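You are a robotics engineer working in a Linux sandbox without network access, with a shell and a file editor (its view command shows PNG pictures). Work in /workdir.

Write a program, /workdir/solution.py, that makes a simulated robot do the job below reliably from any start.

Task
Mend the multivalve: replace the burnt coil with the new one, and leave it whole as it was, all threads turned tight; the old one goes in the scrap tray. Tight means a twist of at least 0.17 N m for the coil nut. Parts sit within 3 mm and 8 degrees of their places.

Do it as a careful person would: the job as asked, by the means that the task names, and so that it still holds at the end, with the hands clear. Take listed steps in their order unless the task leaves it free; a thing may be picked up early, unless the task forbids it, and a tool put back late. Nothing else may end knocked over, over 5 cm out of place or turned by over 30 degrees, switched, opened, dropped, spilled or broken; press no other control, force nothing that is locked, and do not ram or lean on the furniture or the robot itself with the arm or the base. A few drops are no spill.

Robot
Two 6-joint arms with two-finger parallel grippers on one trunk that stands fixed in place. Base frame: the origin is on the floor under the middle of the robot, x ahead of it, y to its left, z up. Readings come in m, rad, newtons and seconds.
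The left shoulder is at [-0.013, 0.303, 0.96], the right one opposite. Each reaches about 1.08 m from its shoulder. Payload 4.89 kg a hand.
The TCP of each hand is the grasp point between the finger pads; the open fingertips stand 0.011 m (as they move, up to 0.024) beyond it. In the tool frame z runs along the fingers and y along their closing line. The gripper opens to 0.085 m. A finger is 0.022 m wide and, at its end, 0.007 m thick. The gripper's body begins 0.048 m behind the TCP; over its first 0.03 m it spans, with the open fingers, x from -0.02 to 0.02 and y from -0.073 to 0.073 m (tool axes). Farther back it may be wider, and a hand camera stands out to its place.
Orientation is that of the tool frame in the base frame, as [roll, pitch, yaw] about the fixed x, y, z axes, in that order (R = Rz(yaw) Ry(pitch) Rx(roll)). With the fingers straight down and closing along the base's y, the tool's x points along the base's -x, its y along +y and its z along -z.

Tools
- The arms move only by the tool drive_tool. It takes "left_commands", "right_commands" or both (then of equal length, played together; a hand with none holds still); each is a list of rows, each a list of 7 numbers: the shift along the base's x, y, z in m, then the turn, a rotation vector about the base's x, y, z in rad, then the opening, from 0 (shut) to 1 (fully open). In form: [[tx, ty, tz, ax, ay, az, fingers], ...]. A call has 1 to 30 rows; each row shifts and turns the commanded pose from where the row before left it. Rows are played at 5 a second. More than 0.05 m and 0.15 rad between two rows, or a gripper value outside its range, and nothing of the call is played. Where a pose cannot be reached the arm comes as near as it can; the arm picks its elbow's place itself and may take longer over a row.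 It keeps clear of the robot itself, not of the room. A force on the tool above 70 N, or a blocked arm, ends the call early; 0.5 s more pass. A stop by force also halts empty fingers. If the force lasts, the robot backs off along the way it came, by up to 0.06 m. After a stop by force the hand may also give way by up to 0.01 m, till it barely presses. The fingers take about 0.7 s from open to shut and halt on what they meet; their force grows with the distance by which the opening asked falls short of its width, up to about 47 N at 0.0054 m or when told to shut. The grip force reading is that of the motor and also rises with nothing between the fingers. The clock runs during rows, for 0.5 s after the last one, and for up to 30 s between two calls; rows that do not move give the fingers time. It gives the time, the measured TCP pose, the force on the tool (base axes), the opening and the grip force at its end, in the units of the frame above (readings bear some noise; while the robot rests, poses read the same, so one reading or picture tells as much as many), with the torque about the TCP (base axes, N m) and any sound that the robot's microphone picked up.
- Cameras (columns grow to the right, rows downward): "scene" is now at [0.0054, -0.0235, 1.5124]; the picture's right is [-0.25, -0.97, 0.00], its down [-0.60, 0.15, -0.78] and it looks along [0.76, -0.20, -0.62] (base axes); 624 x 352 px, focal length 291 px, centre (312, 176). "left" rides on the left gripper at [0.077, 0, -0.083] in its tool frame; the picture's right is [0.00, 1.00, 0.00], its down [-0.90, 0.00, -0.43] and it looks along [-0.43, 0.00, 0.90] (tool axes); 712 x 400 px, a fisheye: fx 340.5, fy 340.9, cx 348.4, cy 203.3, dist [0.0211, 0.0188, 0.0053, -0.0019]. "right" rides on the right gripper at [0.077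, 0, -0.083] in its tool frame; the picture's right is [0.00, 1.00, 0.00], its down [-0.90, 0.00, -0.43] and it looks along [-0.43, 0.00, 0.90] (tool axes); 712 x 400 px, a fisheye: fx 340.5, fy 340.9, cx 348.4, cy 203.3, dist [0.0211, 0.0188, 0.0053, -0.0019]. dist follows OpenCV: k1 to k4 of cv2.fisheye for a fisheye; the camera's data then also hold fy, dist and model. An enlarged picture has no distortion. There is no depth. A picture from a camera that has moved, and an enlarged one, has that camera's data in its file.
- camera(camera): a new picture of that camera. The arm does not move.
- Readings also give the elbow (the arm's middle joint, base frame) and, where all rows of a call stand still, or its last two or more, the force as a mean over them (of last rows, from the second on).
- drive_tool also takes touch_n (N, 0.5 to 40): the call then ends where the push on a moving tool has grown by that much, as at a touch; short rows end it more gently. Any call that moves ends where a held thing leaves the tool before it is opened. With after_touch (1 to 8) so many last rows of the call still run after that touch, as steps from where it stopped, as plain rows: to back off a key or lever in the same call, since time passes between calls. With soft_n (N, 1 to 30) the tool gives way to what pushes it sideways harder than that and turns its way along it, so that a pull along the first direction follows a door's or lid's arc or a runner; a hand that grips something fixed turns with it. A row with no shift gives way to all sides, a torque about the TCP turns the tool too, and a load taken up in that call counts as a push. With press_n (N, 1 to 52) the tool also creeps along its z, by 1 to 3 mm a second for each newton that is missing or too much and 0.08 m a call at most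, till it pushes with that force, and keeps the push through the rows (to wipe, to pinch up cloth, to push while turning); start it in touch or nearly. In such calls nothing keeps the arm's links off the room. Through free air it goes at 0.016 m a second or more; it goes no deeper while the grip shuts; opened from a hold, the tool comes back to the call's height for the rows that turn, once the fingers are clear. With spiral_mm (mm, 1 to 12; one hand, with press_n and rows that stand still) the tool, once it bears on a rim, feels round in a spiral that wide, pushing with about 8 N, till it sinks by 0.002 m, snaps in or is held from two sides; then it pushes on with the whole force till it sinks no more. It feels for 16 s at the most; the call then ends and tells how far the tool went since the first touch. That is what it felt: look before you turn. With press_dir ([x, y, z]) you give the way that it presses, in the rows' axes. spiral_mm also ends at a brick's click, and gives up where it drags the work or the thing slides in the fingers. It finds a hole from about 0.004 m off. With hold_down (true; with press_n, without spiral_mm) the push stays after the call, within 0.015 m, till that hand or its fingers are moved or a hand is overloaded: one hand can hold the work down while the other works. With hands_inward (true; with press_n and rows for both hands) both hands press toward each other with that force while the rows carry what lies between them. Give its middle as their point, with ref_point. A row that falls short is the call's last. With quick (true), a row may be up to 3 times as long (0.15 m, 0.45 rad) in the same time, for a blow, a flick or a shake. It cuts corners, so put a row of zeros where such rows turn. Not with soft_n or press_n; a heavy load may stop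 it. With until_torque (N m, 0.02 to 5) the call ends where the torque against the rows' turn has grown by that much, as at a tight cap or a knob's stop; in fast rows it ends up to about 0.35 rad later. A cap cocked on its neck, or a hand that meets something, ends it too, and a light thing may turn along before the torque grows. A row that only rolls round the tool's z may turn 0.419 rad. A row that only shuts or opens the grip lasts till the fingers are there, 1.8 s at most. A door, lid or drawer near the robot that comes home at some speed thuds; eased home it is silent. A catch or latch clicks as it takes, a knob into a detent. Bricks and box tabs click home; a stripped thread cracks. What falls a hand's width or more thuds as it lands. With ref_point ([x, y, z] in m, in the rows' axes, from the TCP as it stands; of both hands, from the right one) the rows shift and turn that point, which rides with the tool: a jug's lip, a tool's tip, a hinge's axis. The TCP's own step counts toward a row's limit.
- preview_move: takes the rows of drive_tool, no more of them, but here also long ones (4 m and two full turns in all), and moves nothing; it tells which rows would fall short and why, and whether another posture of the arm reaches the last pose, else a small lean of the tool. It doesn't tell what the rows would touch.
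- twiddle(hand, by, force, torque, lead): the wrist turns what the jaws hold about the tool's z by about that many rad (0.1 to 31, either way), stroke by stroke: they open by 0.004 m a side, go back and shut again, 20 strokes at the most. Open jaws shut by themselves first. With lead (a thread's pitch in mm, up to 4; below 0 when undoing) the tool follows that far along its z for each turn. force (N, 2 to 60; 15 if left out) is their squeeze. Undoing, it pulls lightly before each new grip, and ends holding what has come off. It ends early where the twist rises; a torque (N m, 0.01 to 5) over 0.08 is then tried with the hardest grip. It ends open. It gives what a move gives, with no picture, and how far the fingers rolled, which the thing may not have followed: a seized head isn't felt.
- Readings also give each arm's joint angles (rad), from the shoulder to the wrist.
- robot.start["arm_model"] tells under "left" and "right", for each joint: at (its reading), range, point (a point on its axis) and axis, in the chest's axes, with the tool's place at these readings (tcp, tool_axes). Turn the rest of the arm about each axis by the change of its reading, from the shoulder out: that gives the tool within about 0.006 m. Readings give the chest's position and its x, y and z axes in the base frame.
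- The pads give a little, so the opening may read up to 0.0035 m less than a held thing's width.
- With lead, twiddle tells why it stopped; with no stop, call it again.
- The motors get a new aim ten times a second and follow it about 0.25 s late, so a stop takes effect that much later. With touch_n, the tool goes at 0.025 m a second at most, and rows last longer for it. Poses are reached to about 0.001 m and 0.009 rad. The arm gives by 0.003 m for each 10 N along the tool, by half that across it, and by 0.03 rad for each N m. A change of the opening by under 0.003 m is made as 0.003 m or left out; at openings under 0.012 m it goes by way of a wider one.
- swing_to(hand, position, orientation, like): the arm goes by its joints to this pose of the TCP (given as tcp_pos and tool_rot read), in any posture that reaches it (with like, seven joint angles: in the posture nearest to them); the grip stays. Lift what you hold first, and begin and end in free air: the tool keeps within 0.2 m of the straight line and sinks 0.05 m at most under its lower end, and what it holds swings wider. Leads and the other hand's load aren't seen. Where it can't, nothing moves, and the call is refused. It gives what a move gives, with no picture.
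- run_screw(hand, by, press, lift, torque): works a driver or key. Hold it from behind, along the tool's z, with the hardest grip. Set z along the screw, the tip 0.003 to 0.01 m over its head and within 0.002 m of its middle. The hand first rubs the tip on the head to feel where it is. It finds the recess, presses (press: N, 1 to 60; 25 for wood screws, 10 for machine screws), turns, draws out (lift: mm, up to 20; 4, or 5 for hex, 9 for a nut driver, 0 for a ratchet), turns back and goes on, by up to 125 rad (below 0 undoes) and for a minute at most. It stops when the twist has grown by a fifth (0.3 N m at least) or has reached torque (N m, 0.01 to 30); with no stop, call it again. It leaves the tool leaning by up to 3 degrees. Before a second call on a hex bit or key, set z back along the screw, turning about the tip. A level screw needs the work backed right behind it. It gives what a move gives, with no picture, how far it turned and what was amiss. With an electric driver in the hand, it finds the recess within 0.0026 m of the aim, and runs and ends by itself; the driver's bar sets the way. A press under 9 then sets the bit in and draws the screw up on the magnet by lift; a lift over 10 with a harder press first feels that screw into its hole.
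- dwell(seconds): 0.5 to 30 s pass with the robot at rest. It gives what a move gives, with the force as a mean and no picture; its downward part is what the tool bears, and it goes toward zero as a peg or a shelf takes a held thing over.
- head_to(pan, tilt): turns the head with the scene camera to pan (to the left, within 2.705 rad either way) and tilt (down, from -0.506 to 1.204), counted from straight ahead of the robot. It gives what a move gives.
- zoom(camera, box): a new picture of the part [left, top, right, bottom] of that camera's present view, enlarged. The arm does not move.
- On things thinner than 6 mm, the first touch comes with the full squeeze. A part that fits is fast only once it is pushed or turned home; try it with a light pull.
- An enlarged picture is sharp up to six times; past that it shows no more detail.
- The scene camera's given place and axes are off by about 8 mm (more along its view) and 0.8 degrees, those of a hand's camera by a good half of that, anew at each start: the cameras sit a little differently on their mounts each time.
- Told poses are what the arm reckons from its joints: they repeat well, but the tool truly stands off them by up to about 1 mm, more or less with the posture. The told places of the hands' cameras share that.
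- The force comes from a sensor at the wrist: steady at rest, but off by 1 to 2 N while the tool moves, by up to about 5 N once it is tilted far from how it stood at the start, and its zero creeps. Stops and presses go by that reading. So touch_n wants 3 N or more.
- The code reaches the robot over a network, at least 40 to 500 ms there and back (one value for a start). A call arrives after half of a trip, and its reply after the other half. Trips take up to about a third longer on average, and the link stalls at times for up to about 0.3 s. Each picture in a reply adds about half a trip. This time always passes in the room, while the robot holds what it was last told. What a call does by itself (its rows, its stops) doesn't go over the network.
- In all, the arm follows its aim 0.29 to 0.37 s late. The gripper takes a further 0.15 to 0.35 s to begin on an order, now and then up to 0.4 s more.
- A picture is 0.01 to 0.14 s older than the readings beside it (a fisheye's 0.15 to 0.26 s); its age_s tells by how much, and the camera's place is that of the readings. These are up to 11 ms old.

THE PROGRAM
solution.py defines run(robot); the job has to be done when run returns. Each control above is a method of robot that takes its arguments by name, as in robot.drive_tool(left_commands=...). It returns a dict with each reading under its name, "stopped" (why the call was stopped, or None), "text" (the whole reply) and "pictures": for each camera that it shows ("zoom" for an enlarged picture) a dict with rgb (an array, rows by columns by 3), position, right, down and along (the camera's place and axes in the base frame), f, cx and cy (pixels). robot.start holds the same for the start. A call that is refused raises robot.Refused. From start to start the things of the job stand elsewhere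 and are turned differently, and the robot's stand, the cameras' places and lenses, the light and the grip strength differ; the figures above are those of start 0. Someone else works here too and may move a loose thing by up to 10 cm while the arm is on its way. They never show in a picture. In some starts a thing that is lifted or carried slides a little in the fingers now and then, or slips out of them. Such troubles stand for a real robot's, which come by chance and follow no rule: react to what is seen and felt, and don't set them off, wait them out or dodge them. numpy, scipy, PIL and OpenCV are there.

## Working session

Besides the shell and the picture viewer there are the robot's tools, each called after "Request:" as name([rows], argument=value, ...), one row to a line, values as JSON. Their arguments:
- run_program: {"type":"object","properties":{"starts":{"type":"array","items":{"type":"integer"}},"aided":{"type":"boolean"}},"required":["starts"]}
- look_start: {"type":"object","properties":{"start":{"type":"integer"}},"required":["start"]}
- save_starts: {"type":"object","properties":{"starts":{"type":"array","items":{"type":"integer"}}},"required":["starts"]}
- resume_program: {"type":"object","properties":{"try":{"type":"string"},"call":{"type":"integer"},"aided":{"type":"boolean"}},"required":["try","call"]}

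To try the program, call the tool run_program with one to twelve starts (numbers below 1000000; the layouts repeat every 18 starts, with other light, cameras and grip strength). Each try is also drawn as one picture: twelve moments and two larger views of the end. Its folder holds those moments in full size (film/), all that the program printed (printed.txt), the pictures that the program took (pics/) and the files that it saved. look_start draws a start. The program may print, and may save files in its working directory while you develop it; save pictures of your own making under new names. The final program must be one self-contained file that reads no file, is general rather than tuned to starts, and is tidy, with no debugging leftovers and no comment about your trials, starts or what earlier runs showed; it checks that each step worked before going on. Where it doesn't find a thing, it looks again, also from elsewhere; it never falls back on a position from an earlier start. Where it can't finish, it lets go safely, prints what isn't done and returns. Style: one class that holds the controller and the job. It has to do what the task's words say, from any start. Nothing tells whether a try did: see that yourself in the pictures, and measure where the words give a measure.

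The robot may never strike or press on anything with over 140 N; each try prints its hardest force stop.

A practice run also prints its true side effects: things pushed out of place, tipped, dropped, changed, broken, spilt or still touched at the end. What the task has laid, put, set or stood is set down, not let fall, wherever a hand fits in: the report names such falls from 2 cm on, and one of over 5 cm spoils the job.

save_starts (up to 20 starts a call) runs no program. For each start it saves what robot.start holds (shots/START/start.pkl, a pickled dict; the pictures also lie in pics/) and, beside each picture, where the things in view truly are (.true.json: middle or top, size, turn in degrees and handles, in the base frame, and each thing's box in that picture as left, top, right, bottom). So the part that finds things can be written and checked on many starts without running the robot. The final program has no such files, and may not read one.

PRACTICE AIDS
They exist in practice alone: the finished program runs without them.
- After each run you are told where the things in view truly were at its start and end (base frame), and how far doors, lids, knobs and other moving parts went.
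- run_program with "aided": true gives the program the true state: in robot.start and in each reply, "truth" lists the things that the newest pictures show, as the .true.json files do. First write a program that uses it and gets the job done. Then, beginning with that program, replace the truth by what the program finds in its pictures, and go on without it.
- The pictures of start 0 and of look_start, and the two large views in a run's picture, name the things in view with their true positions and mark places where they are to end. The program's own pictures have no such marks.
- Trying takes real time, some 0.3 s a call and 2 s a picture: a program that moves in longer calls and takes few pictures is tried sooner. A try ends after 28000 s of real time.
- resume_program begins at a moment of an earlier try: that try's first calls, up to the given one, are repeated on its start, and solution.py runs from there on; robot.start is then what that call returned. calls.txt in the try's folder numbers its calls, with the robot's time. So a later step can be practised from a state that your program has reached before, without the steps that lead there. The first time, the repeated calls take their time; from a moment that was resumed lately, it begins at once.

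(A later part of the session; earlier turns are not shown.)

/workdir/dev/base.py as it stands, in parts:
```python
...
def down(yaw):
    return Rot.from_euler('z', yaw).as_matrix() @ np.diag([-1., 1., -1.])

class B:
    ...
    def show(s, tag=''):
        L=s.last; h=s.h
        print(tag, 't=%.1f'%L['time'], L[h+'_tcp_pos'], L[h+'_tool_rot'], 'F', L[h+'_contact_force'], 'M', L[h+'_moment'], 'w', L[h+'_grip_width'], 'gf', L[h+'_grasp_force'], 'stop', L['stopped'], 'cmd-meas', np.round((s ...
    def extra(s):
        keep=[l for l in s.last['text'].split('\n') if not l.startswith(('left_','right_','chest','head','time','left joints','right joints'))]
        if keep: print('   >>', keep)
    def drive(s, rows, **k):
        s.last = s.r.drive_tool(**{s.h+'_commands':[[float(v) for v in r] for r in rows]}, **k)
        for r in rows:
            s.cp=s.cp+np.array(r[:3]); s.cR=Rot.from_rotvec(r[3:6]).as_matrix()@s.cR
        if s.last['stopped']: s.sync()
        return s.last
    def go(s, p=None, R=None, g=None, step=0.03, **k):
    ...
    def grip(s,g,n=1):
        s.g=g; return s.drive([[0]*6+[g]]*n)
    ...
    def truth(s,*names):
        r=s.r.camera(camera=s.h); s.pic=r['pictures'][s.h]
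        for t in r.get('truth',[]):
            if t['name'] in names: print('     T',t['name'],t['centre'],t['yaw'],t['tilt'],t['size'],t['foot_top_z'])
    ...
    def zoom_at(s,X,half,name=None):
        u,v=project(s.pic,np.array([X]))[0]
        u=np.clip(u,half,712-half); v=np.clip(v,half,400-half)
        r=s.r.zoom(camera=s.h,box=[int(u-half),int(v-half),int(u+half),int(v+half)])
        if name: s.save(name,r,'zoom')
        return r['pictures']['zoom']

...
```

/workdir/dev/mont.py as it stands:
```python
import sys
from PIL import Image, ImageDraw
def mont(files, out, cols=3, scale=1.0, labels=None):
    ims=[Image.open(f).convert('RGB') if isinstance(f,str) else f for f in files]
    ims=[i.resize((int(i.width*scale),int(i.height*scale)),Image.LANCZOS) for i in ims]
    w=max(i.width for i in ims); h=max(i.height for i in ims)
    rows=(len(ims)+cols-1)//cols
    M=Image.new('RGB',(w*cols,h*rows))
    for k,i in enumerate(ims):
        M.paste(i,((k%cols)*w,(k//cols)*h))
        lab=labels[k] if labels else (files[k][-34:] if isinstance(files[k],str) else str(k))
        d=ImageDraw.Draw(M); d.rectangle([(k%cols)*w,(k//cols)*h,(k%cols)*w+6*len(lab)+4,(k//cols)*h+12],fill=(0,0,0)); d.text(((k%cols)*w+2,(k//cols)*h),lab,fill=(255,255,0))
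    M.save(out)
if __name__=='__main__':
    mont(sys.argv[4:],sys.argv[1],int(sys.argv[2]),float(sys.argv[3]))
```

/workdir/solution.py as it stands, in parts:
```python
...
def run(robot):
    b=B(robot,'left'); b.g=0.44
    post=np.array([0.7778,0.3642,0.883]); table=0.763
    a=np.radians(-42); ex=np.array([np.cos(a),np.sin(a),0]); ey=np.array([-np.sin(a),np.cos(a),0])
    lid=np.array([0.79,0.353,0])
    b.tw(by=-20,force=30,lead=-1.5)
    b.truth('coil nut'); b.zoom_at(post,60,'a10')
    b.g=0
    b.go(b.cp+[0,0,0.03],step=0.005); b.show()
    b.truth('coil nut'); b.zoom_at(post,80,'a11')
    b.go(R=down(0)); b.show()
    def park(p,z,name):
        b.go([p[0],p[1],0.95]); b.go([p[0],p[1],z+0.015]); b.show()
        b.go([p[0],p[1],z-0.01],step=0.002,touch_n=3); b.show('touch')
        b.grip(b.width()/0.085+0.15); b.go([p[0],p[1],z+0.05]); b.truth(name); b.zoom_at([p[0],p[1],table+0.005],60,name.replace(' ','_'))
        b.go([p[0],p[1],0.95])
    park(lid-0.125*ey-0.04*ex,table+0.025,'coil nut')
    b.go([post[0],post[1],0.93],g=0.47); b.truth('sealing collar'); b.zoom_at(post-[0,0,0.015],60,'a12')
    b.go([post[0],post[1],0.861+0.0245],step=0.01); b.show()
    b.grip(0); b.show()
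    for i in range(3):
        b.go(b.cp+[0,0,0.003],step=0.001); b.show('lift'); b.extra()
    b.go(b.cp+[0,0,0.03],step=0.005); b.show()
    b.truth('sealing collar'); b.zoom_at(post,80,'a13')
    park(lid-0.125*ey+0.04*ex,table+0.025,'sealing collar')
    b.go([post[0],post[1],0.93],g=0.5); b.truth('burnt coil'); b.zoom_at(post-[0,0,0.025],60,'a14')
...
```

View /workdir/dev/a.png

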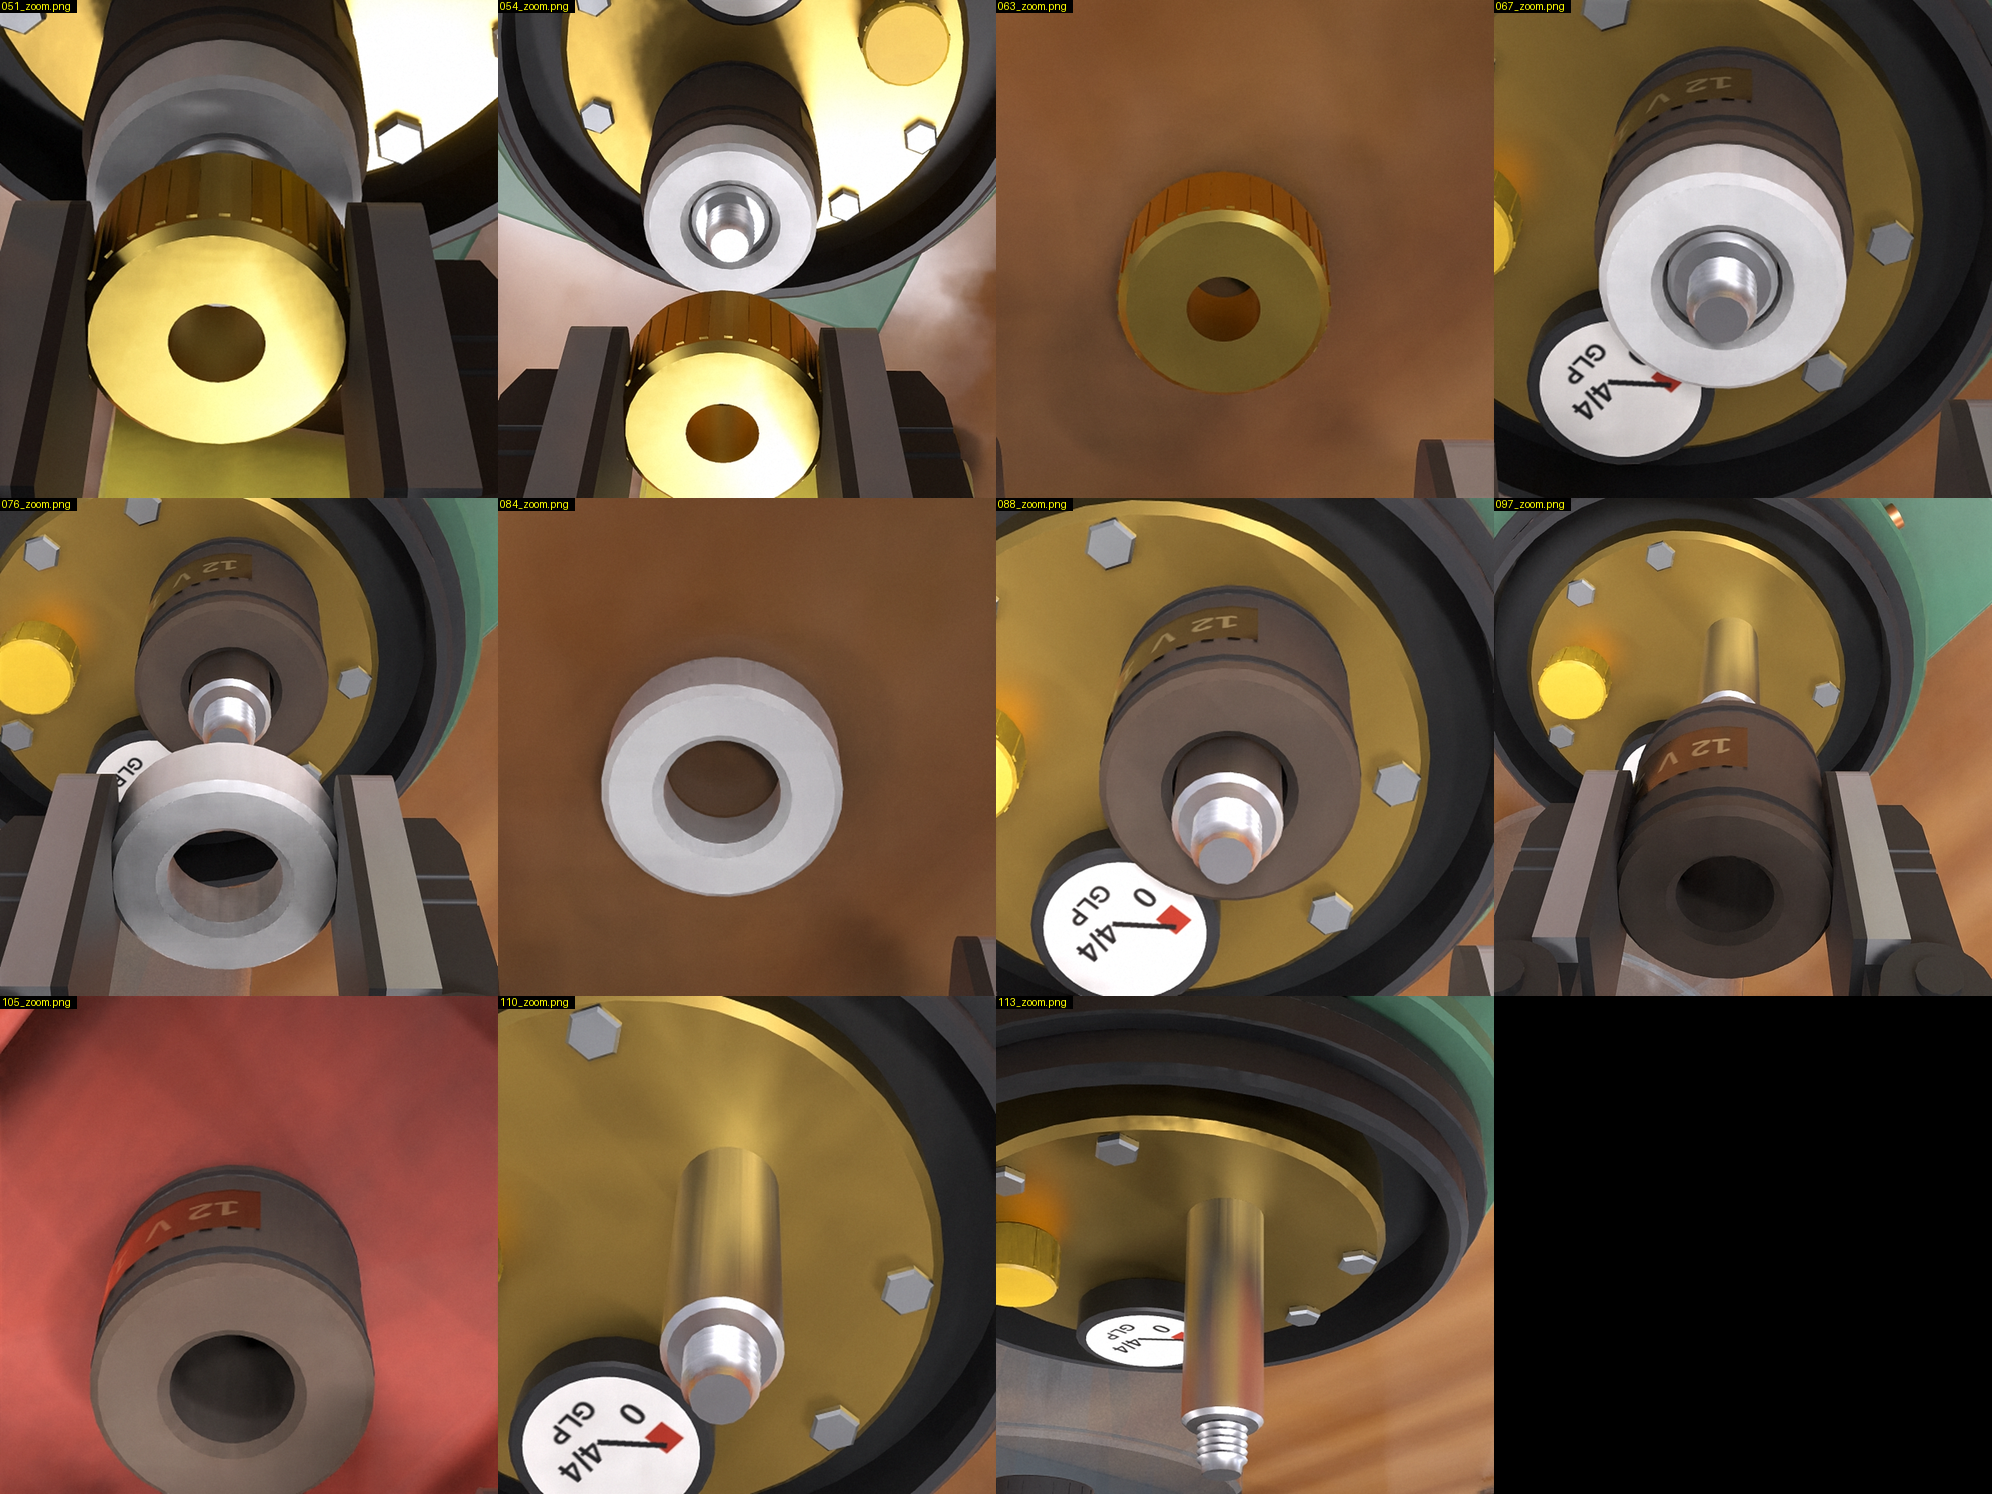

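```bash
cd /workdir; tail -3 runs/006_start1/calls.txt; cat > dev/e5.py <<'EOF'
def run(robot):
    b=B(robot,'left'); b.g=1
    post=np.array([0.7778,0.3642,0.883]); table=0.763
    def pick(p,z,g,name):
        b.go([p[0],p[1],0.95],down(0),g=g); b.go([p[0],p[1],z+0.045]); b.truth(name); b.zoom_at([p[0],p[1],z-0.01],60,name.replace(' ','_'))
        b.go([p[0],p[1],z],step=0.01); b.grip(0); b.show('grip'); b.go([p[0],p[1],0.95]); b.go([post[0],post[1],0.95])
    def put(z0,z1,name):
        b.go([post[0],post[1],z0+0.02]); b.show(); b.truth(name); b.zoom_at(post,90,'held_'+name.replace(' ','_'))
        b.go([post[0],post[1],z0],step=0.005); b.show()
        b.go([post[0],post[1],z1],step=0.002,touch_n=4); b.show('touch'); b.truth(name)
    pick([0.888,0.186],table+0.035,0.6,'coil')
    put(0.92,0.86,'coil')
    b.grip(0.5); b.go(b.cp+[0,0,0.06]); b.truth('coil')
    pick([0.736,0.233],table+0.025,0.55,'sealing collar')
    put(0.91,0.88,'sealing collar')
    b.grip(0.45); b.go(b.cp+[0,0,0.06]); b.truth('sealing collar')
    pick([0.676,0.288],table+0.0265,0.5,'coil nut')
    put(0.91,0.89,'coil nut')
    b.zoom_at(post,60,'nut_on')
EOF
cat dev/base.py dev/e5.py > solution.py
```

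```text
94 259.2 s camera
95 259.3 s zoom
96 261.1 s drive_tool
```

Request:
resume_program(try="006_start1", call=96, aided=true)

```text
start 1: the program ran to its end; ended at 320 s after 49 calls; force stops 0; side effects: mv nut is still touched; picture: runs/007_start1/film.png
truly, at the start (base frame, m): coil middle [0.888, 0.186, 0.778], turned -142.0 degrees; sealing collar middle [0.778, 0.364, 0.866], turned -42.0 degrees; coil nut middle [0.778, 0.364, 0.877], turned -141.0 degrees; housing lid middle [0.79, 0.353, 0.865], turned -42.0 degrees; burnt coil middle [0.778, 0.364, 0.846], turned -42.0 degrees; scrap top [0.708, 0.546, 0.767], turned -39.0 degrees; next turn key middle [0.464, 0.561, 0.79], slid to -0.0 (shut 0.0, open 0.003); back turn key middle [0.43, 0.592, 0.79], slid to -0.0 (shut 0.0, open 0.003); turn call box middle [0.451, 0.573, 0.775], turned -42.0 degrees; duster middle [0.607, 0.41, 0.775], its own corners [[0.596, 0.475, 0.766], [0.587, 0.469, 0.772], [0.568, 0.47, 0.773], [0.593, 0.475, 0.784]], 29% lying open
truly, at the end (base frame, m): coil middle [0.778, 0.365, 0.846], turned -143.0 degrees; sealing collar middle [0.777, 0.365, 0.866], turned -40.0 degrees; coil nut middle [0.778, 0.364, 0.883], turned -147.0 degrees; housing lid middle [0.929, 0.311, 0.809], turned -42.0 degrees; burnt coil middle [0.708, 0.547, 0.782], turned -41.0 degrees; scrap top [0.708, 0.546, 0.767], turned -39.0 degrees; multivalve middle [0.79, 0.353, 0.82], turned -42.0 degrees; duster middle [0.607, 0.41, 0.775], its own corners [[0.596, 0.475, 0.766], [0.587, 0.469, 0.772], [0.568, 0.47, 0.773], [0.593, 0.475, 0.784]], 29% lying open; scrap tray middle [0.708, 0.546, 0.776], turned -39.0 degrees; next turn key middle [0.464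, 0.561, 0.79], slid to -0.0 (shut 0.0, open 0.003); turn call box middle [0.451, 0.573, 0.775], turned -42.0 degrees; leaflet middle [1.041, 0.689, 0.896], turned -38.0 degrees; bulb kit box middle [0.569, 0.722, 0.798], turned -37.0 degrees; back turn key middle [0.43, 0.592, 0.79], slid to -0.0 (shut 0.0, open 0.003)
truly, parts that move: next turn key slides from 0 (shut) to 3 (open) mm: -0 at the start, -0 to -0 on the way, -0 at the end; back turn key slides from 0 (shut) to 3 (open) mm: -0 at the start, -0 to -0 on the way, -0 at the end; till cash key slides from 0 (shut) to 3 (open) mm: -0 at the start, -0 to -0 on the way, -0 at the end; till total key slides from 0 (shut) to 3 (open) mm: -0 at the start, -0 to -0 on the way, -0 at the end; till void key slides from 0 (shut) to 3 (open) mm: -0 at the start, -0 to -0 on the way, -0 at the end
0.02, -0.02, 0.0] w 0.0304 gf 40.1 stop stopped in row 30 (left hand): the force on the tool changed by as much as was asked; the commanded pose now lies on the row's line, as far along as the tool got cmd-meas [0. 0. 0.]
     T coil [0.778, 0.365, 0.846] -143.0 0 [0.032, 0.03, 0.03] [0.831, 0.861]
     T coil [0.778, 0.365, 0.846] -143.0 0 [0.032, 0.03, 0.03] [0.831, 0.861]
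     T sealing collar [0.736, 0.233, 0.768] -41.0 0 [0.029, 0.028, 0.009] [0.763, 0.772]
grip t=292.4 [0.7361, 0.2331, 0.7881] [-3.142, 0.0, 3.14] F [-0.3, -0.4, 0.1] M [0.06, -0.05, -0.02] w 0.0281 gf 39.7 stop None cmd-meas [-0.1 -0.1 -0.1]
 t=296.9 [0.7781, 0.3648, 0.9302] [-3.142, 0.0, 3.14] F [-0.4, -0.5, 0.1] M [0.07, -0.07, -0.02] w 0.0281 gf 39.5 stop None cmd-meas [-0.3 -0.6 -0.2]
     T sealing collar [0.778, 0.365, 0.91] -40.0 0 [0.029, 0.028, 0.009] [0.905, 0.914]
 t=298.8 [0.778, 0.3648, 0.9104] [-3.142, 0.0, 3.14] F [0.0, 0.0, -0.5] M [0.02, -0.01, 0.0] w 0.0281 gf 39.3 stop None cmd-meas [-0.2 -0.6 -0.4]
touch t=302.5 [0.7778, 0.3644, 0.8863] [-3.142, 0.0, 3.14] F [-1.0, -0.1, 0.7] M [0.01, -0.17, -0.03] w 0.0281 gf 39.8 stop stopped in row 16 (left hand): the force on the tool changed by as much as was asked; the commanded pose now lies on the row's line, as far along as the tool got cmd-meas [0. 0. 0.]
     T sealing collar [0.777, 0.365, 0.866] -40.0 0 [0.029, 0.028, 0.009] [0.861, 0.87]
     T sealing collar [0.777, 0.365, 0.866] -40.0 0 [0.029, 0.028, 0.009] [0.861, 0.87]
     T coil nut [0.676, 0.288, 0.769] -144.0 0 [0.025, 0.025, 0.012] [0.763, 0.775]
grip t=311.7 [0.676, 0.2886, 0.7886] [-3.141, 0.002, -3.135] F [-0.5, 0.0, -0.1] M [0.02, -0.06, 0.0] w 0.0244 gf 40.0 stop None cmd-meas [-0.  -0.6  0.9]
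 t=316.2 [0.7778, 0.3641, 0.9298] [-3.141, 0.003, -3.135] F [-0.9, -0.4, -0.5] M [0.05, -0.14, -0.01] w 0.0244 gf 39.5 stop None cmd-meas [0.  0.1 0.2]
     T coil nut [0.778, 0.365, 0.91] -146.0 0 [0.025, 0.025, 0.012] [0.904, 0.916]
 t=318.1 [0.7778, 0.3642, 0.91] [-3.141, 0.002, -3.135] F [-0.3, 0.2, -0.5] M [-0.01, -0.06, -0.01] w 0.0244 gf 40.3 stop None cmd-meas [0. 0. 0.]
touch t=320.0 [0.7775, 0.3638, 0.9022] [3.14, 0.003, -3.135] F [-0.2, -0.7, -0.3] M [0.13, -0.03, -0.02] w 0.0244 gf 40.3 stop stopped in row 6 (left hand): the force on the tool changed by as much as was asked; the commanded pose now lies on the row's line, as far along as the tool got cmd-meas [0. 0. 0.]
     T coil nut [0.778, 0.364, 0.883] -147.0 0 [0.025, 0.025, 0.012] [0.877, 0.889]
```

```bash
cd /workdir; cd runs/007_start1/; cat printed.txt; tail -3 calls.txt; cd pics;  python3 /workdir/dev/mont.py /workdir/dev/a.png 4 0.7 $(ls *_zoom.png )
```

```text
     T coil [0.888, 0.186, 0.778] -142.0 0 [0.032, 0.03, 0.03] [0.763, 0.793]
grip t=268.8 [0.8885, 0.186, 0.7979] [3.142, -0.005, 3.14] F [-0.1, -0.3, 0.5] M [0.04, -0.04, -0.01] w 0.0304 gf 39.5 stop None cmd-meas [-0.5  0.   0.1]
 t=273.7 [0.778, 0.3647, 0.9401] [-3.142, 0.0, 3.14] F [-0.5, -0.1, -0.9] M [0.02, -0.07, -0.02] w 0.0304 gf 39.6 stop None cmd-meas [-0.2 -0.5 -0.1]
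     T coil [0.778, 0.365, 0.921] -142.0 0 [0.032, 0.03, 0.03] [0.905, 0.936]
 t=275.6 [0.7782, 0.3647, 0.92] [-3.142, -0.002, 3.14] F [0.3, -0.5, -1.3] M [0.08, 0.02, -0.02] w 0.0304 gf 39.5 stop None cmd-meas [-0.4 -0.5  0. ]
touch t=282.4 [0.7785, 0.3642, 0.8661] [-3.142, -0.002, 3.14] F [0.1, 0.0, -0.6] M [0.02, -0.02, 0.0] w 0.0304 gf 40.1 stop stopped in row 30 (left hand): the force on the tool changed by as much as was asked; the commanded pose now lies on the row's line, as far along as the tool got cmd-meas [0. 0. 0.]
     T coil [0.778, 0.365, 0.846] -143.0 0 [0.032, 0.03, 0.03] [0.831, 0.861]
     T coil [0.778, 0.365, 0.846] -143.0 0 [0.032, 0.03, 0.03] [0.831, 0.861]
     T sealing collar [0.736, 0.233, 0.768] -41.0 0 [0.029, 0.028, 0.009] [0.763, 0.772]
grip t=292.4 [0.7361, 0.2331, 0.7881] [-3.142, 0.0, 3.14] F [-0.3, -0.4, 0.1] M [0.06, -0.05, -0.02] w 0.0281 gf 39.7 stop None cmd-meas [-0.1 -0.1 -0.1]
 t=296.9 [0.7781, 0.3648, 0.9302] [-3.142, 0.0, 3.14] F [-0.4, -0.5, 0.1] M [0.07, -0.07, -0.02] w 0.0281 gf 39.5 stop None cmd-meas [-0.3 -0.6 -0.2]
     T sealing collar [0.778, 0.365, 0.91] -40.0 0 [0.029, 0.028, 0.009] [0.905, 0.914]
 t=298.8 [0.778, 0.3648, 0.9104] [-3.142, 0.0, 3.14] F [0.0, 0.0, -0.5] M [0.02, -0.01, 0.0] w 0.0281 gf 39.3 stop None cmd-meas [-0.2 -0.6 -0.4]
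touch t=302.5 [0.7778, 0.3644, 0.8863] [-3.142, 0.0, 3.14] F [-1.0, -0.1, 0.7] M [0.01, -0.17, -0.03] w 0.0281 gf 39.8 stop stopped in row 16 (left hand): the force on the tool changed by as much as was asked; the commanded pose now lies on the row's line, as far along as the tool got cmd-meas [0. 0. 0.]
     T sealing collar [0.777, 0.365, 0.866] -40.0 0 [0.029, 0.028, 0.009] [0.861, 0.87]
     T sealing collar [0.777, 0.365, 0.866] -40.0 0 [0.029, 0.028, 0.009] [0.861, 0.87]
     T coil nut [0.676, 0.288, 0.769] -144.0 0 [0.025, 0.025, 0.012] [0.763, 0.775]
grip t=311.7 [0.676, 0.2886, 0.7886] [-3.141, 0.002, -3.135] F [-0.5, 0.0, -0.1] M [0.02, -0.06, 0.0] w 0.0244 gf 40.0 stop None cmd-meas [-0.  -0.6  0.9]
 t=316.2 [0.7778, 0.3641, 0.9298] [-3.141, 0.003, -3.135] F [-0.9, -0.4, -0.5] M [0.05, -0.14, -0.01] w 0.0244 gf 39.5 stop None cmd-meas [0.  0.1 0.2]
     T coil nut [0.778, 0.365, 0.91] -146.0 0 [0.025, 0.025, 0.012] [0.904, 0.916]
 t=318.1 [0.7778, 0.3642, 0.91] [-3.141, 0.002, -3.135] F [-0.3, 0.2, -0.5] M [-0.01, -0.06, -0.01] w 0.0244 gf 40.3 stop None cmd-meas [0. 0. 0.]
touch t=320.0 [0.7775, 0.3638, 0.9022] [3.14, 0.003, -3.135] F [-0.2, -0.7, -0.3] M [0.13, -0.03, -0.02] w 0.0244 gf 40.3 stop stopped in row 6 (left hand): the force on the tool changed by as much as was asked; the commanded pose now lies on the row's line, as far along as the tool got cmd-meas [0. 0. 0.]
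     T coil nut [0.778, 0.364, 0.883] -147.0 0 [0.025, 0.025, 0.012] [0.877, 0.889]
143 320.0 s drive_tool
144 320.0 s camera
145 320.1 s zoom
```

View /workdir/dev/a.png

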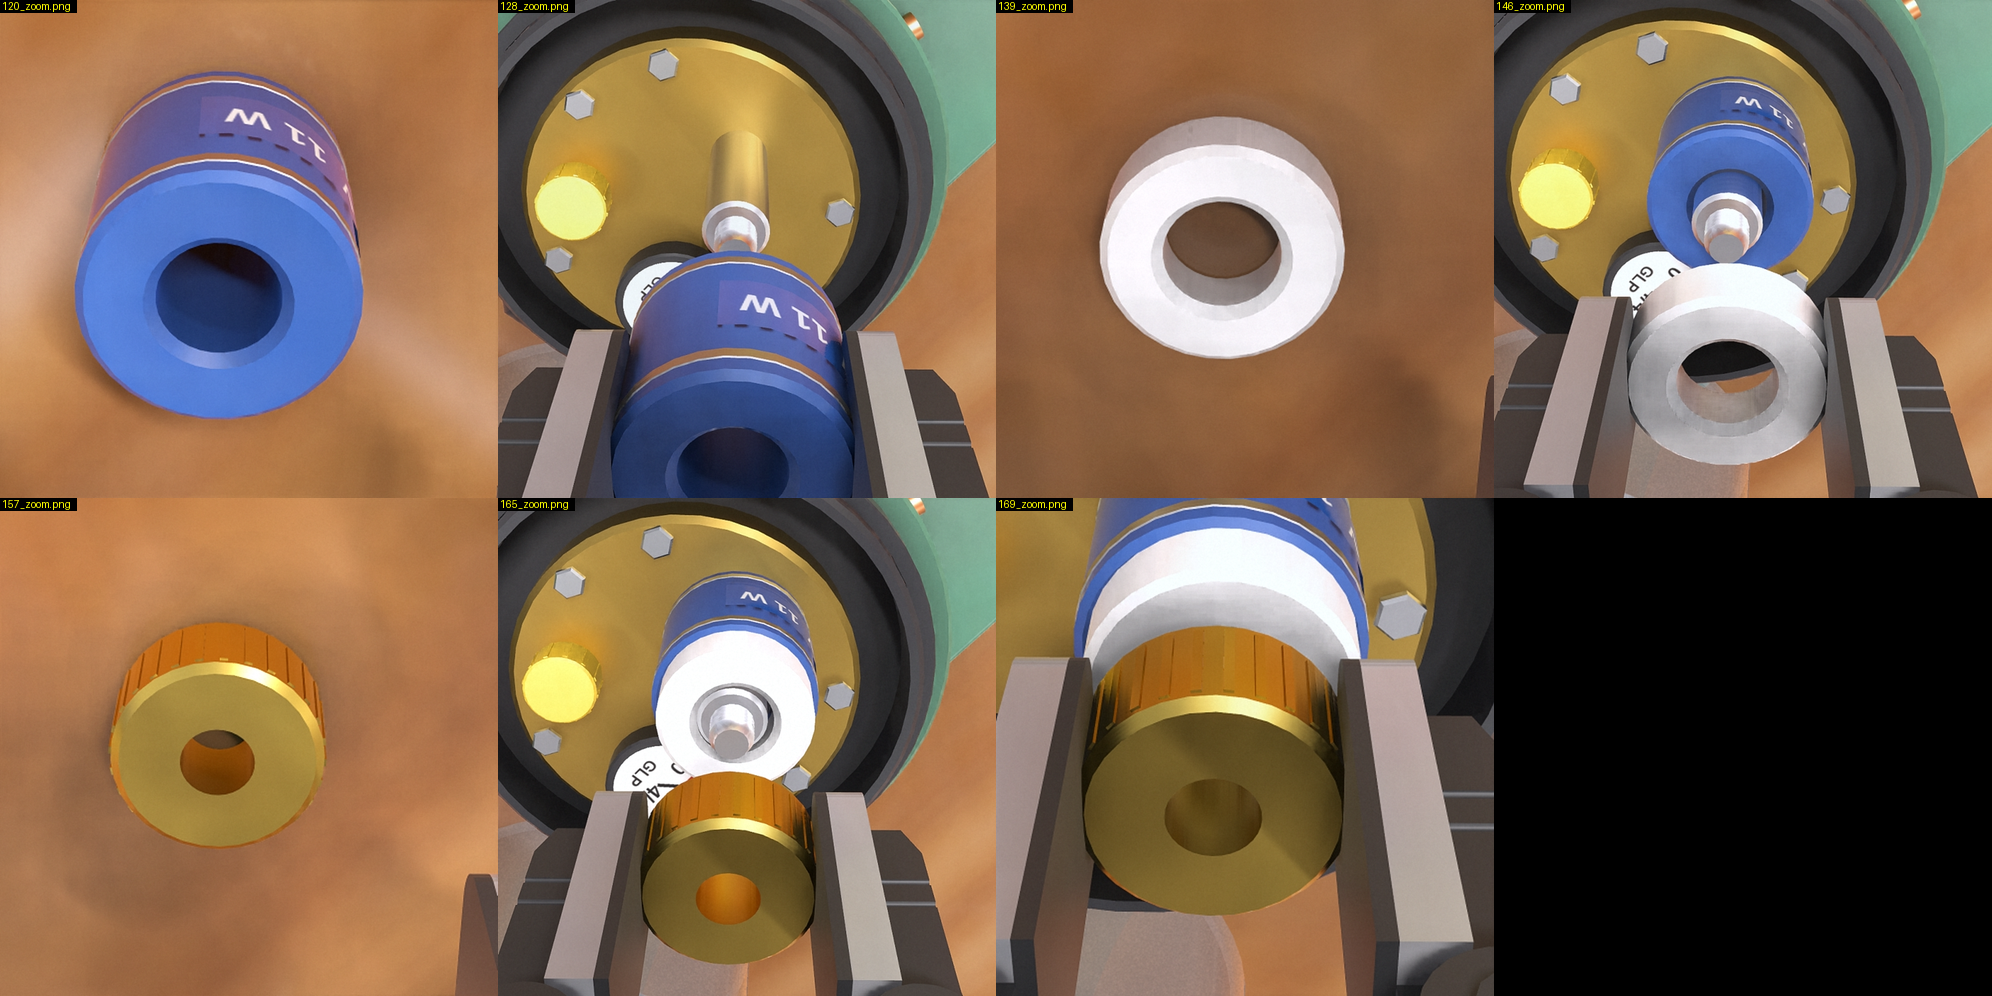

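```bash
cd /workdir; cat > dev/e6.py <<'EOF'
def run(robot):
    b=B(robot,'left'); b.g=0
    post=np.array([0.7778,0.3642,0.883]); table=0.763
    P=0.0015
    def turn(a,step=0.3,**k):
        n=int(np.ceil(abs(a)/step)); d=a/n
        b.drive([[0,0,-d*P/2/np.pi if b.g==0 else 0,0,0,-d,b.g]]*n,**k); b.show('turn %.2f'%a); b.extra()
    b.go(b.cp-[0,0,0.0015]); b.show('preload')
    for i in range(4): turn(0.65)
    b.truth('coil nut')
    b.go(b.cp+[0,0,0.004],step=0.001); b.show('pull')
    b.go(b.cp-[0,0,0.003],step=0.001); b.show('back')
    for k in range(6):
        b.grip(0.42); b.show('open')
        turn(-5.2,0.4)
        b.grip(0); b.show('shut')
        turn(2.6,until_torque=0.1)
        if b.last['stopped']: break
        turn(2.6,until_torque=0.1)
        if b.last['stopped']: break
        b.truth('coil nut')
    b.truth('coil nut')
    b.grip(0,3); b.show('still')
    for i in range(6):
        turn(0.03)
        if abs(b.last['left_moment'][2])>0.35: break
    b.truth('coil nut')
EOF
cat dev/base.py dev/e6.py > solution.py
```

```text
(no output)
```

Request:
resume_program(try="007_start1", call=143, aided=true)

```text
start 1: the program ran to its end; ended at 382 s after 39 calls; force stops 0; side effects: mv hood is still touched; mv nut is still touched; picture: runs/008_start1/film.png
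truly, at the start (base frame, m): coil middle [0.888, 0.186, 0.778], turned -142.0 degrees; sealing collar middle [0.778, 0.364, 0.866], turned -42.0 degrees; coil nut middle [0.778, 0.364, 0.877], turned -141.0 degrees; housing lid middle [0.79, 0.353, 0.865], turned -42.0 degrees; burnt coil middle [0.778, 0.364, 0.846], turned -42.0 degrees; scrap top [0.708, 0.546, 0.767], turned -39.0 degrees; next turn key middle [0.464, 0.561, 0.79], slid to -0.0 (shut 0.0, open 0.003); back turn key middle [0.43, 0.592, 0.79], slid to -0.0 (shut 0.0, open 0.003); turn call box middle [0.451, 0.573, 0.775], turned -42.0 degrees; duster middle [0.607, 0.41, 0.775], its own corners [[0.596, 0.475, 0.766], [0.587, 0.469, 0.772], [0.568, 0.47, 0.773], [0.593, 0.475, 0.784]], 29% lying open
truly, at the end (base frame, m): coil middle [0.778, 0.365, 0.846], turned -143.0 degrees; sealing collar middle [0.778, 0.365, 0.866], turned -41.0 degrees; coil nut middle [0.778, 0.364, 0.879], turned 109.0 degrees; housing lid middle [0.929, 0.311, 0.809], turned -42.0 degrees; burnt coil middle [0.708, 0.547, 0.782], turned -41.0 degrees; scrap top [0.708, 0.546, 0.767], turned -39.0 degrees; multivalve middle [0.79, 0.353, 0.82], turned -42.0 degrees; duster middle [0.607, 0.41, 0.775], its own corners [[0.596, 0.475, 0.766], [0.587, 0.469, 0.772], [0.568, 0.47, 0.773], [0.593, 0.475, 0.784]], 29% lying open; scrap tray middle [0.708, 0.546, 0.776], turned -39.0 degrees; next turn key middle [0.464, 0.561, 0.79], slid to -0.0 (shut 0.0, open 0.003); turn call box middle [0.451, 0.573, 0.775], turned -42.0 degrees; leaflet middle [1.041, 0.689, 0.896], turned -38.0 degrees; bulb kit box middle [0.569, 0.722, 0.798], turned -37.0 degrees; back turn key middle [0.43, 0.592, 0.79], slid to -0.0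 (shut 0.0, open 0.003)
truly, parts that move: next turn key slides from 0 (shut) to 3 (open) mm: -0 at the start, -0 to -0 on the way, -0 at the end; back turn key slides from 0 (shut) to 3 (open) mm: -0 at the start, -0 to -0 on the way, -0 at the end
.9 [0.7785, 0.3638, 0.8966] [3.138, 0.005, -3.136] F [0.6, -0.9, 2.4] M [0.15, -0.03, 0.01] w 0.0247 gf 39.6 stop None cmd-meas [-1.  -0.1  1.4]
turn 2.60 t=364.5 [0.7777, 0.3639, 0.8959] [3.14, 0.0, 0.544] F [0.5, -0.6, 2.9] M [0.11, -0.02, 0.02] w 0.0247 gf 39.9 stop None cmd-meas [-0.2 -0.2  1.5]
     T coil nut [0.778, 0.364, 0.879] -110.0 0 [0.025, 0.025, 0.012] [0.873, 0.885]
open t=365.9 [0.778, 0.3639, 0.8948] [3.14, 0.0, 0.551] F [0.2, -0.6, -0.1] M [0.1, -0.01, -0.01] w 0.0356 gf 0.1 stop None cmd-meas [-0.5 -0.2  2.6]
turn -5.20 t=369.2 [0.7782, 0.3639, 0.895] [3.138, 0.002, -0.53] F [0.1, -0.6, -0.1] M [0.08, 0.0, -0.03] w 0.0356 gf 0.1 stop None cmd-meas [-0.7 -0.2  2.4]
shut t=370.7 [0.7782, 0.364, 0.8951] [3.14, 0.002, -0.53] F [0.4, -0.7, 0.3] M [0.18, 0.01, -0.04] w 0.0244 gf 39.8 stop None cmd-meas [-0.7 -0.3  2.3]
turn 2.60 t=374.7 [0.7782, 0.3639, 0.8946] [3.138, 0.005, -2.838] F [0.5, -0.1, 0.1] M [0.03, -0.1, -0.07] w 0.0244 gf 39.9 stop stopped in row 9 (left hand): the torque grew by the amount asked; the commanded pose is now the measured one cmd-meas [0. 0. 0.]
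   >> ['stopped in row 9 (left hand): the torque grew by the amount asked; the commanded pose is now the measured one']
     T coil nut [0.778, 0.364, 0.879] 119.0 0 [0.025, 0.025, 0.012] [0.873, 0.885]
still t=376.1 [0.7782, 0.3639, 0.8946] [3.138, 0.005, -2.833] F [-0.1, -0.3, -0.6] M [0.05, -0.07, -0.06] w 0.0244 gf 39.7 stop None cmd-meas [0. 0. 0.]
turn 0.03 t=377.1 [0.7782, 0.3639, 0.8946] [3.138, 0.005, -2.859] F [0.2, -1.0, -0.5] M [0.01, -0.03, 0.04] w 0.0244 gf 39.7 stop None cmd-meas [ 0.  0. -0.]
turn 0.03 t=378.0 [0.7782, 0.3639, 0.8946] [3.136, 0.004, -2.888] F [0.0, -0.7, 0.0] M [0.08, -0.03, 0.03] w 0.0244 gf 39.8 stop None cmd-meas [ 0.  0. -0.]
turn 0.03 t=378.9 [0.7782, 0.3639, 0.8946] [3.136, 0.003, -2.918] F [-0.7, -0.5, -0.5] M [0.06, -0.11, 0.04] w 0.0244 gf 39.7 stop None cmd-meas [ 0.  0. -0.]
turn 0.03 t=379.8 [0.7782, 0.3638, 0.8946] [3.135, 0.003, -2.946] F [0.0, -0.8, -0.4] M [0.07, -0.02, 0.03] w 0.0244 gf 39.5 stop None cmd-meas [ 0.   0.1 -0. ]
turn 0.03 t=380.8 [0.7782, 0.3638, 0.8946] [3.135, 0.004, -2.981] F [-0.1, -1.0, -0.2] M [0.12, -0.05, 0.01] w 0.0244 gf 40.0 stop None cmd-meas [ 0.   0.1 -0. ]
turn 0.03 t=381.7 [0.7782, 0.3638, 0.8946] [3.133, 0.003, -3.007] F [0.0, -1.0, -0.1] M [0.06, -0.1, 0.03] w 0.0244 gf 39.8 stop None cmd-meas [ 0.   0.1 -0. ]
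     T coil nut [0.778, 0.364, 0.879] 109.0 0 [0.025, 0.025, 0.012] [0.873, 0.885]
```

```bash
cd /workdir; cd runs/008_start1/; cat printed.txt; tail -3 calls.txt
```

```text
preload t=320.9 [0.7775, 0.3637, 0.9022] [3.138, 0.004, -3.133] F [-0.1, -0.5, 2.2] M [0.13, 0.01, -0.01] w 0.0244 gf 40.1 stop None cmd-meas [ 0.   0.  -1.5]
turn 0.65 t=322.2 [0.7776, 0.3641, 0.902] [3.138, 0.002, 2.499] F [-0.8, -0.4, 4.8] M [0.09, -0.03, 0.02] w 0.0244 gf 39.7 stop None cmd-meas [-0.1 -0.4 -1.5]
turn 0.65 t=323.5 [0.778, 0.3645, 0.9018] [3.14, 0.004, 1.85] F [0.0, 1.0, 4.7] M [-0.04, 0.04, 0.02] w 0.0244 gf 39.5 stop None cmd-meas [-0.5 -0.8 -1.4]
turn 0.65 t=324.8 [0.7784, 0.3645, 0.9016] [-3.142, 0.002, 1.197] F [-0.1, 0.3, 4.7] M [0.02, 0.04, 0.0] w 0.0244 gf 39.5 stop None cmd-meas [-0.9 -0.8 -1.4]
turn 0.65 t=326.1 [0.7787, 0.3641, 0.9015] [-3.142, 0.002, 0.546] F [2.4, -0.4, 4.5] M [0.2, -0.15, 0.01] w 0.0244 gf 39.3 stop None cmd-meas [-1.2 -0.4 -1.4]
     T coil nut [0.778, 0.364, 0.882] 63.0 0 [0.025, 0.025, 0.012] [0.876, 0.888]
pull t=327.9 [0.7788, 0.3641, 0.9015] [-3.14, 0.003, 0.544] F [3.9, 0.5, -2.9] M [0.12, -0.18, 0.01] w 0.0239 gf 39.7 stop None cmd-meas [-1.3 -0.4  2.6]
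back t=329.5 [0.7788, 0.3641, 0.9015] [-3.14, 0.003, 0.544] F [2.7, 0.0, 2.6] M [0.2, -0.11, 0.02] w 0.0239 gf 39.7 stop None cmd-meas [-1.3 -0.4 -0.4]
open t=331.2 [0.7788, 0.3641, 0.9015] [-3.14, 0.005, 0.544] F [-0.3, -0.9, 0.6] M [0.14, -0.06, -0.02] w 0.0359 gf 0.1 stop None cmd-meas [-1.3 -0.4 -0.4]
turn -5.20 t=334.6 [0.7781, 0.3642, 0.9] [3.14, -0.002, -0.536] F [-0.6, -0.3, 0.0] M [0.05, -0.09, -0.04] w 0.0359 gf 0.0 stop None cmd-meas [-0.6 -0.5  1.1]
shut t=336.1 [0.7781, 0.364, 0.9001] [3.14, -0.002, -0.536] F [-0.8, -0.5, -0.1] M [0.02, -0.11, -0.03] w 0.0247 gf 40.0 stop None cmd-meas [-0.6 -0.3  1. ]
turn 2.60 t=339.0 [0.778, 0.3639, 0.8996] [3.138, 0.005, -3.138] F [0.3, -0.5, -0.1] M [0.08, 0.01, 0.01] w 0.0247 gf 39.9 stop None cmd-meas [-0.5 -0.2  0.9]
turn 2.60 t=342.0 [0.7781, 0.3638, 0.8992] [3.14, 0.0, 0.545] F [-0.5, 0.7, 2.4] M [-0.06, -0.04, 0.02] w 0.0247 gf 40.2 stop None cmd-meas [-0.6 -0.1  0.6]
     T coil nut [0.778, 0.364, 0.881] 124.0 0 [0.025, 0.025, 0.012] [0.875, 0.887]
open t=343.4 [0.7778, 0.3638, 0.8981] [3.14, 0.002, 0.548] F [-0.1, 0.2, -0.1] M [-0.02, -0.03, 0.0] w 0.0356 gf 0.1 stop None cmd-meas [-0.3 -0.1  1.7]
turn -5.20 t=346.7 [0.7778, 0.3639, 0.8982] [3.14, 0.003, -0.534] F [-0.2, -0.7, -0.5] M [0.1, -0.07, -0.03] w 0.0356 gf 0.0 stop None cmd-meas [-0.3 -0.2  1.6]
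shut t=348.0 [0.7778, 0.3639, 0.8983] [3.141, 0.003, -0.534] F [-0.2, -0.8, -0.2] M [0.14, -0.09, 0.0] w 0.0231 gf 40.1 stop None cmd-meas [-0.3 -0.2  1.5]
turn 2.60 t=350.5 [0.778, 0.3638, 0.8978] [3.14, 0.005, -3.136] F [0.1, -0.5, 0.1] M [0.09, -0.04, -0.01] w 0.0231 gf 39.8 stop None cmd-meas [-0.5 -0.1  1.4]
turn 2.60 t=353.4 [0.778, 0.3637, 0.8971] [3.138, 0.0, 0.547] F [0.2, -0.2, 2.8] M [0.03, 0.07, 0.01] w 0.0231 gf 40.3 stop None cmd-meas [-0.5  0.   1.5]
     T coil nut [0.778, 0.364, 0.88] -171.0 0 [0.025, 0.025, 0.012] [0.874, 0.886]
open t=354.8 [0.778, 0.3637, 0.8966] [3.14, 0.0, 0.548] F [0.7, -0.5, -0.2] M [0.08, 0.07, -0.01] w 0.0359 gf 0.1 stop None cmd-meas [-0.5  0.   2. ]
turn -5.20 t=358.1 [0.778, 0.3638, 0.8967] [3.14, 0.004, -0.536] F [0.0, -0.5, 0.0] M [0.08, -0.02, -0.02] w 0.0359 gf 0.1 stop None cmd-meas [-0.5 -0.1  1.9]
shut t=359.4 [0.7781, 0.3639, 0.8968] [3.14, 0.004, -0.534] F [0.6, -0.3, 0.2] M [0.15, 0.0, 0.0] w 0.0247 gf 39.8 stop None cmd-meas [-0.6 -0.2  1.8]
turn 2.60 t=361.9 [0.7785, 0.3638, 0.8966] [3.138, 0.005, -3.136] F [0.6, -0.9, 2.4] M [0.15, -0.03, 0.01] w 0.0247 gf 39.6 stop None cmd-meas [-1.  -0.1  1.4]
turn 2.60 t=364.5 [0.7777, 0.3639, 0.8959] [3.14, 0.0, 0.544] F [0.5, -0.6, 2.9] M [0.11, -0.02, 0.02] w 0.0247 gf 39.9 stop None cmd-meas [-0.2 -0.2  1.5]
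     T coil nut [0.778, 0.364, 0.879] -110.0 0 [0.025, 0.025, 0.012] [0.873, 0.885]
open t=365.9 [0.778, 0.3639, 0.8948] [3.14, 0.0, 0.551] F [0.2, -0.6, -0.1] M [0.1, -0.01, -0.01] w 0.0356 gf 0.1 stop None cmd-meas [-0.5 -0.2  2.6]
turn -5.20 t=369.2 [0.7782, 0.3639, 0.895] [3.138, 0.002, -0.53] F [0.1, -0.6, -0.1] M [0.08, 0.0, -0.03] w 0.0356 gf 0.1 stop None cmd-meas [-0.7 -0.2  2.4]
shut t=370.7 [0.7782, 0.364, 0.8951] [3.14, 0.002, -0.53] F [0.4, -0.7, 0.3] M [0.18, 0.01, -0.04] w 0.0244 gf 39.8 stop None cmd-meas [-0.7 -0.3  2.3]
turn 2.60 t=374.7 [0.7782, 0.3639, 0.8946] [3.138, 0.005, -2.838] F [0.5, -0.1, 0.1] M [0.03, -0.1, -0.07] w 0.0244 gf 39.9 stop stopped in row 9 (left hand): the torque grew by the amount asked; the commanded pose is now the measured one cmd-meas [0. 0. 0.]
   >> ['stopped in row 9 (left hand): the torque grew by the amount asked; the commanded pose is now the measured one']
     T coil nut [0.778, 0.364, 0.879] 119.0 0 [0.025, 0.025, 0.012] [0.873, 0.885]
still t=376.1 [0.7782, 0.3639, 0.8946] [3.138, 0.005, -2.833] F [-0.1, -0.3, -0.6] M [0.05, -0.07, -0.06] w 0.0244 gf 39.7 stop None cmd-meas [0. 0. 0.]
turn 0.03 t=377.1 [0.7782, 0.3639, 0.8946] [3.138, 0.005, -2.859] F [0.2, -1.0, -0.5] M [0.01, -0.03, 0.04] w 0.0244 gf 39.7 stop None cmd-meas [ 0.  0. -0.]
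turn 0.03 t=378.0 [0.7782, 0.3639, 0.8946] [3.136, 0.004, -2.888] F [0.0, -0.7, 0.0] M [0.08, -0.03, 0.03] w 0.0244 gf 39.8 stop None cmd-meas [ 0.  0. -0.]
turn 0.03 t=378.9 [0.7782, 0.3639, 0.8946] [3.136, 0.003, -2.918] F [-0.7, -0.5, -0.5] M [0.06, -0.11, 0.04] w 0.0244 gf 39.7 stop None cmd-meas [ 0.  0. -0.]
turn 0.03 t=379.8 [0.7782, 0.3638, 0.8946] [3.135, 0.003, -2.946] F [0.0, -0.8, -0.4] M [0.07, -0.02, 0.03] w 0.0244 gf 39.5 stop None cmd-meas [ 0.   0.1 -0. ]
turn 0.03 t=380.8 [0.7782, 0.3638, 0.8946] [3.135, 0.004, -2.981] F [-0.1, -1.0, -0.2] M [0.12, -0.05, 0.01] w 0.0244 gf 40.0 stop None cmd-meas [ 0.   0.1 -0. ]
turn 0.03 t=381.7 [0.7782, 0.3638, 0.8946] [3.133, 0.003, -3.007] F [0.0, -1.0, -0.1] M [0.06, -0.1, 0.03] w 0.0244 gf 39.8 stop None cmd-meas [ 0.   0.1 -0. ]
     T coil nut [0.778, 0.364, 0.879] 109.0 0 [0.025, 0.025, 0.012] [0.873, 0.885]
180 380.8 s drive_tool
181 381.7 s drive_tool
182 381.8 s camera
```

```bash
cd /workdir; cat > dev/e7.py <<'EOF'
def run(robot):
    b=B(robot,'left'); b.g=0
    post=np.array([0.7778,0.3642,0.883]); table=0.763
    P=0.00125
    def turn(a,step=0.3,still=0,**k):
        n=int(np.ceil(abs(a)/step)); d=a/n
        b.drive([[0,0,-d*P/2/np.pi if b.g==0 else 0,0,0,-d,b.g]]*n+[[0]*6+[b.g]]*still,**k); b.show('turn %.2f'%a); b.extra()
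    b.grip(0.42); b.go(b.cp+[0,0,0.004]); turn(-2.6,0.4); b.grip(0); b.show()
    done=False
    for k in range(5):
        for i in range(4):
            turn(1.3,0.2,until_torque=0.15)
            if b.last['stopped']: done=True;break
        b.truth('coil nut')
        if done: break
        b.grip(0.42); b.show('open')
        turn(-5.2,0.4)
        b.grip(0); b.show('shut')
    b.grip(0,3); b.show('still')
    b.grip(0.42); b.grip(0.42,3); b.show('open still'); b.truth('coil nut')
    b.go(R=down(0)); b.grip(0); b.grip(0,3); b.show('shut')
    for i in range(16):
        turn(0.05,still=3)
        if i%4==3: b.truth('coil nut')
EOF
cat dev/base.py dev/e7.py > solution.py
```

```text
(no output)
```

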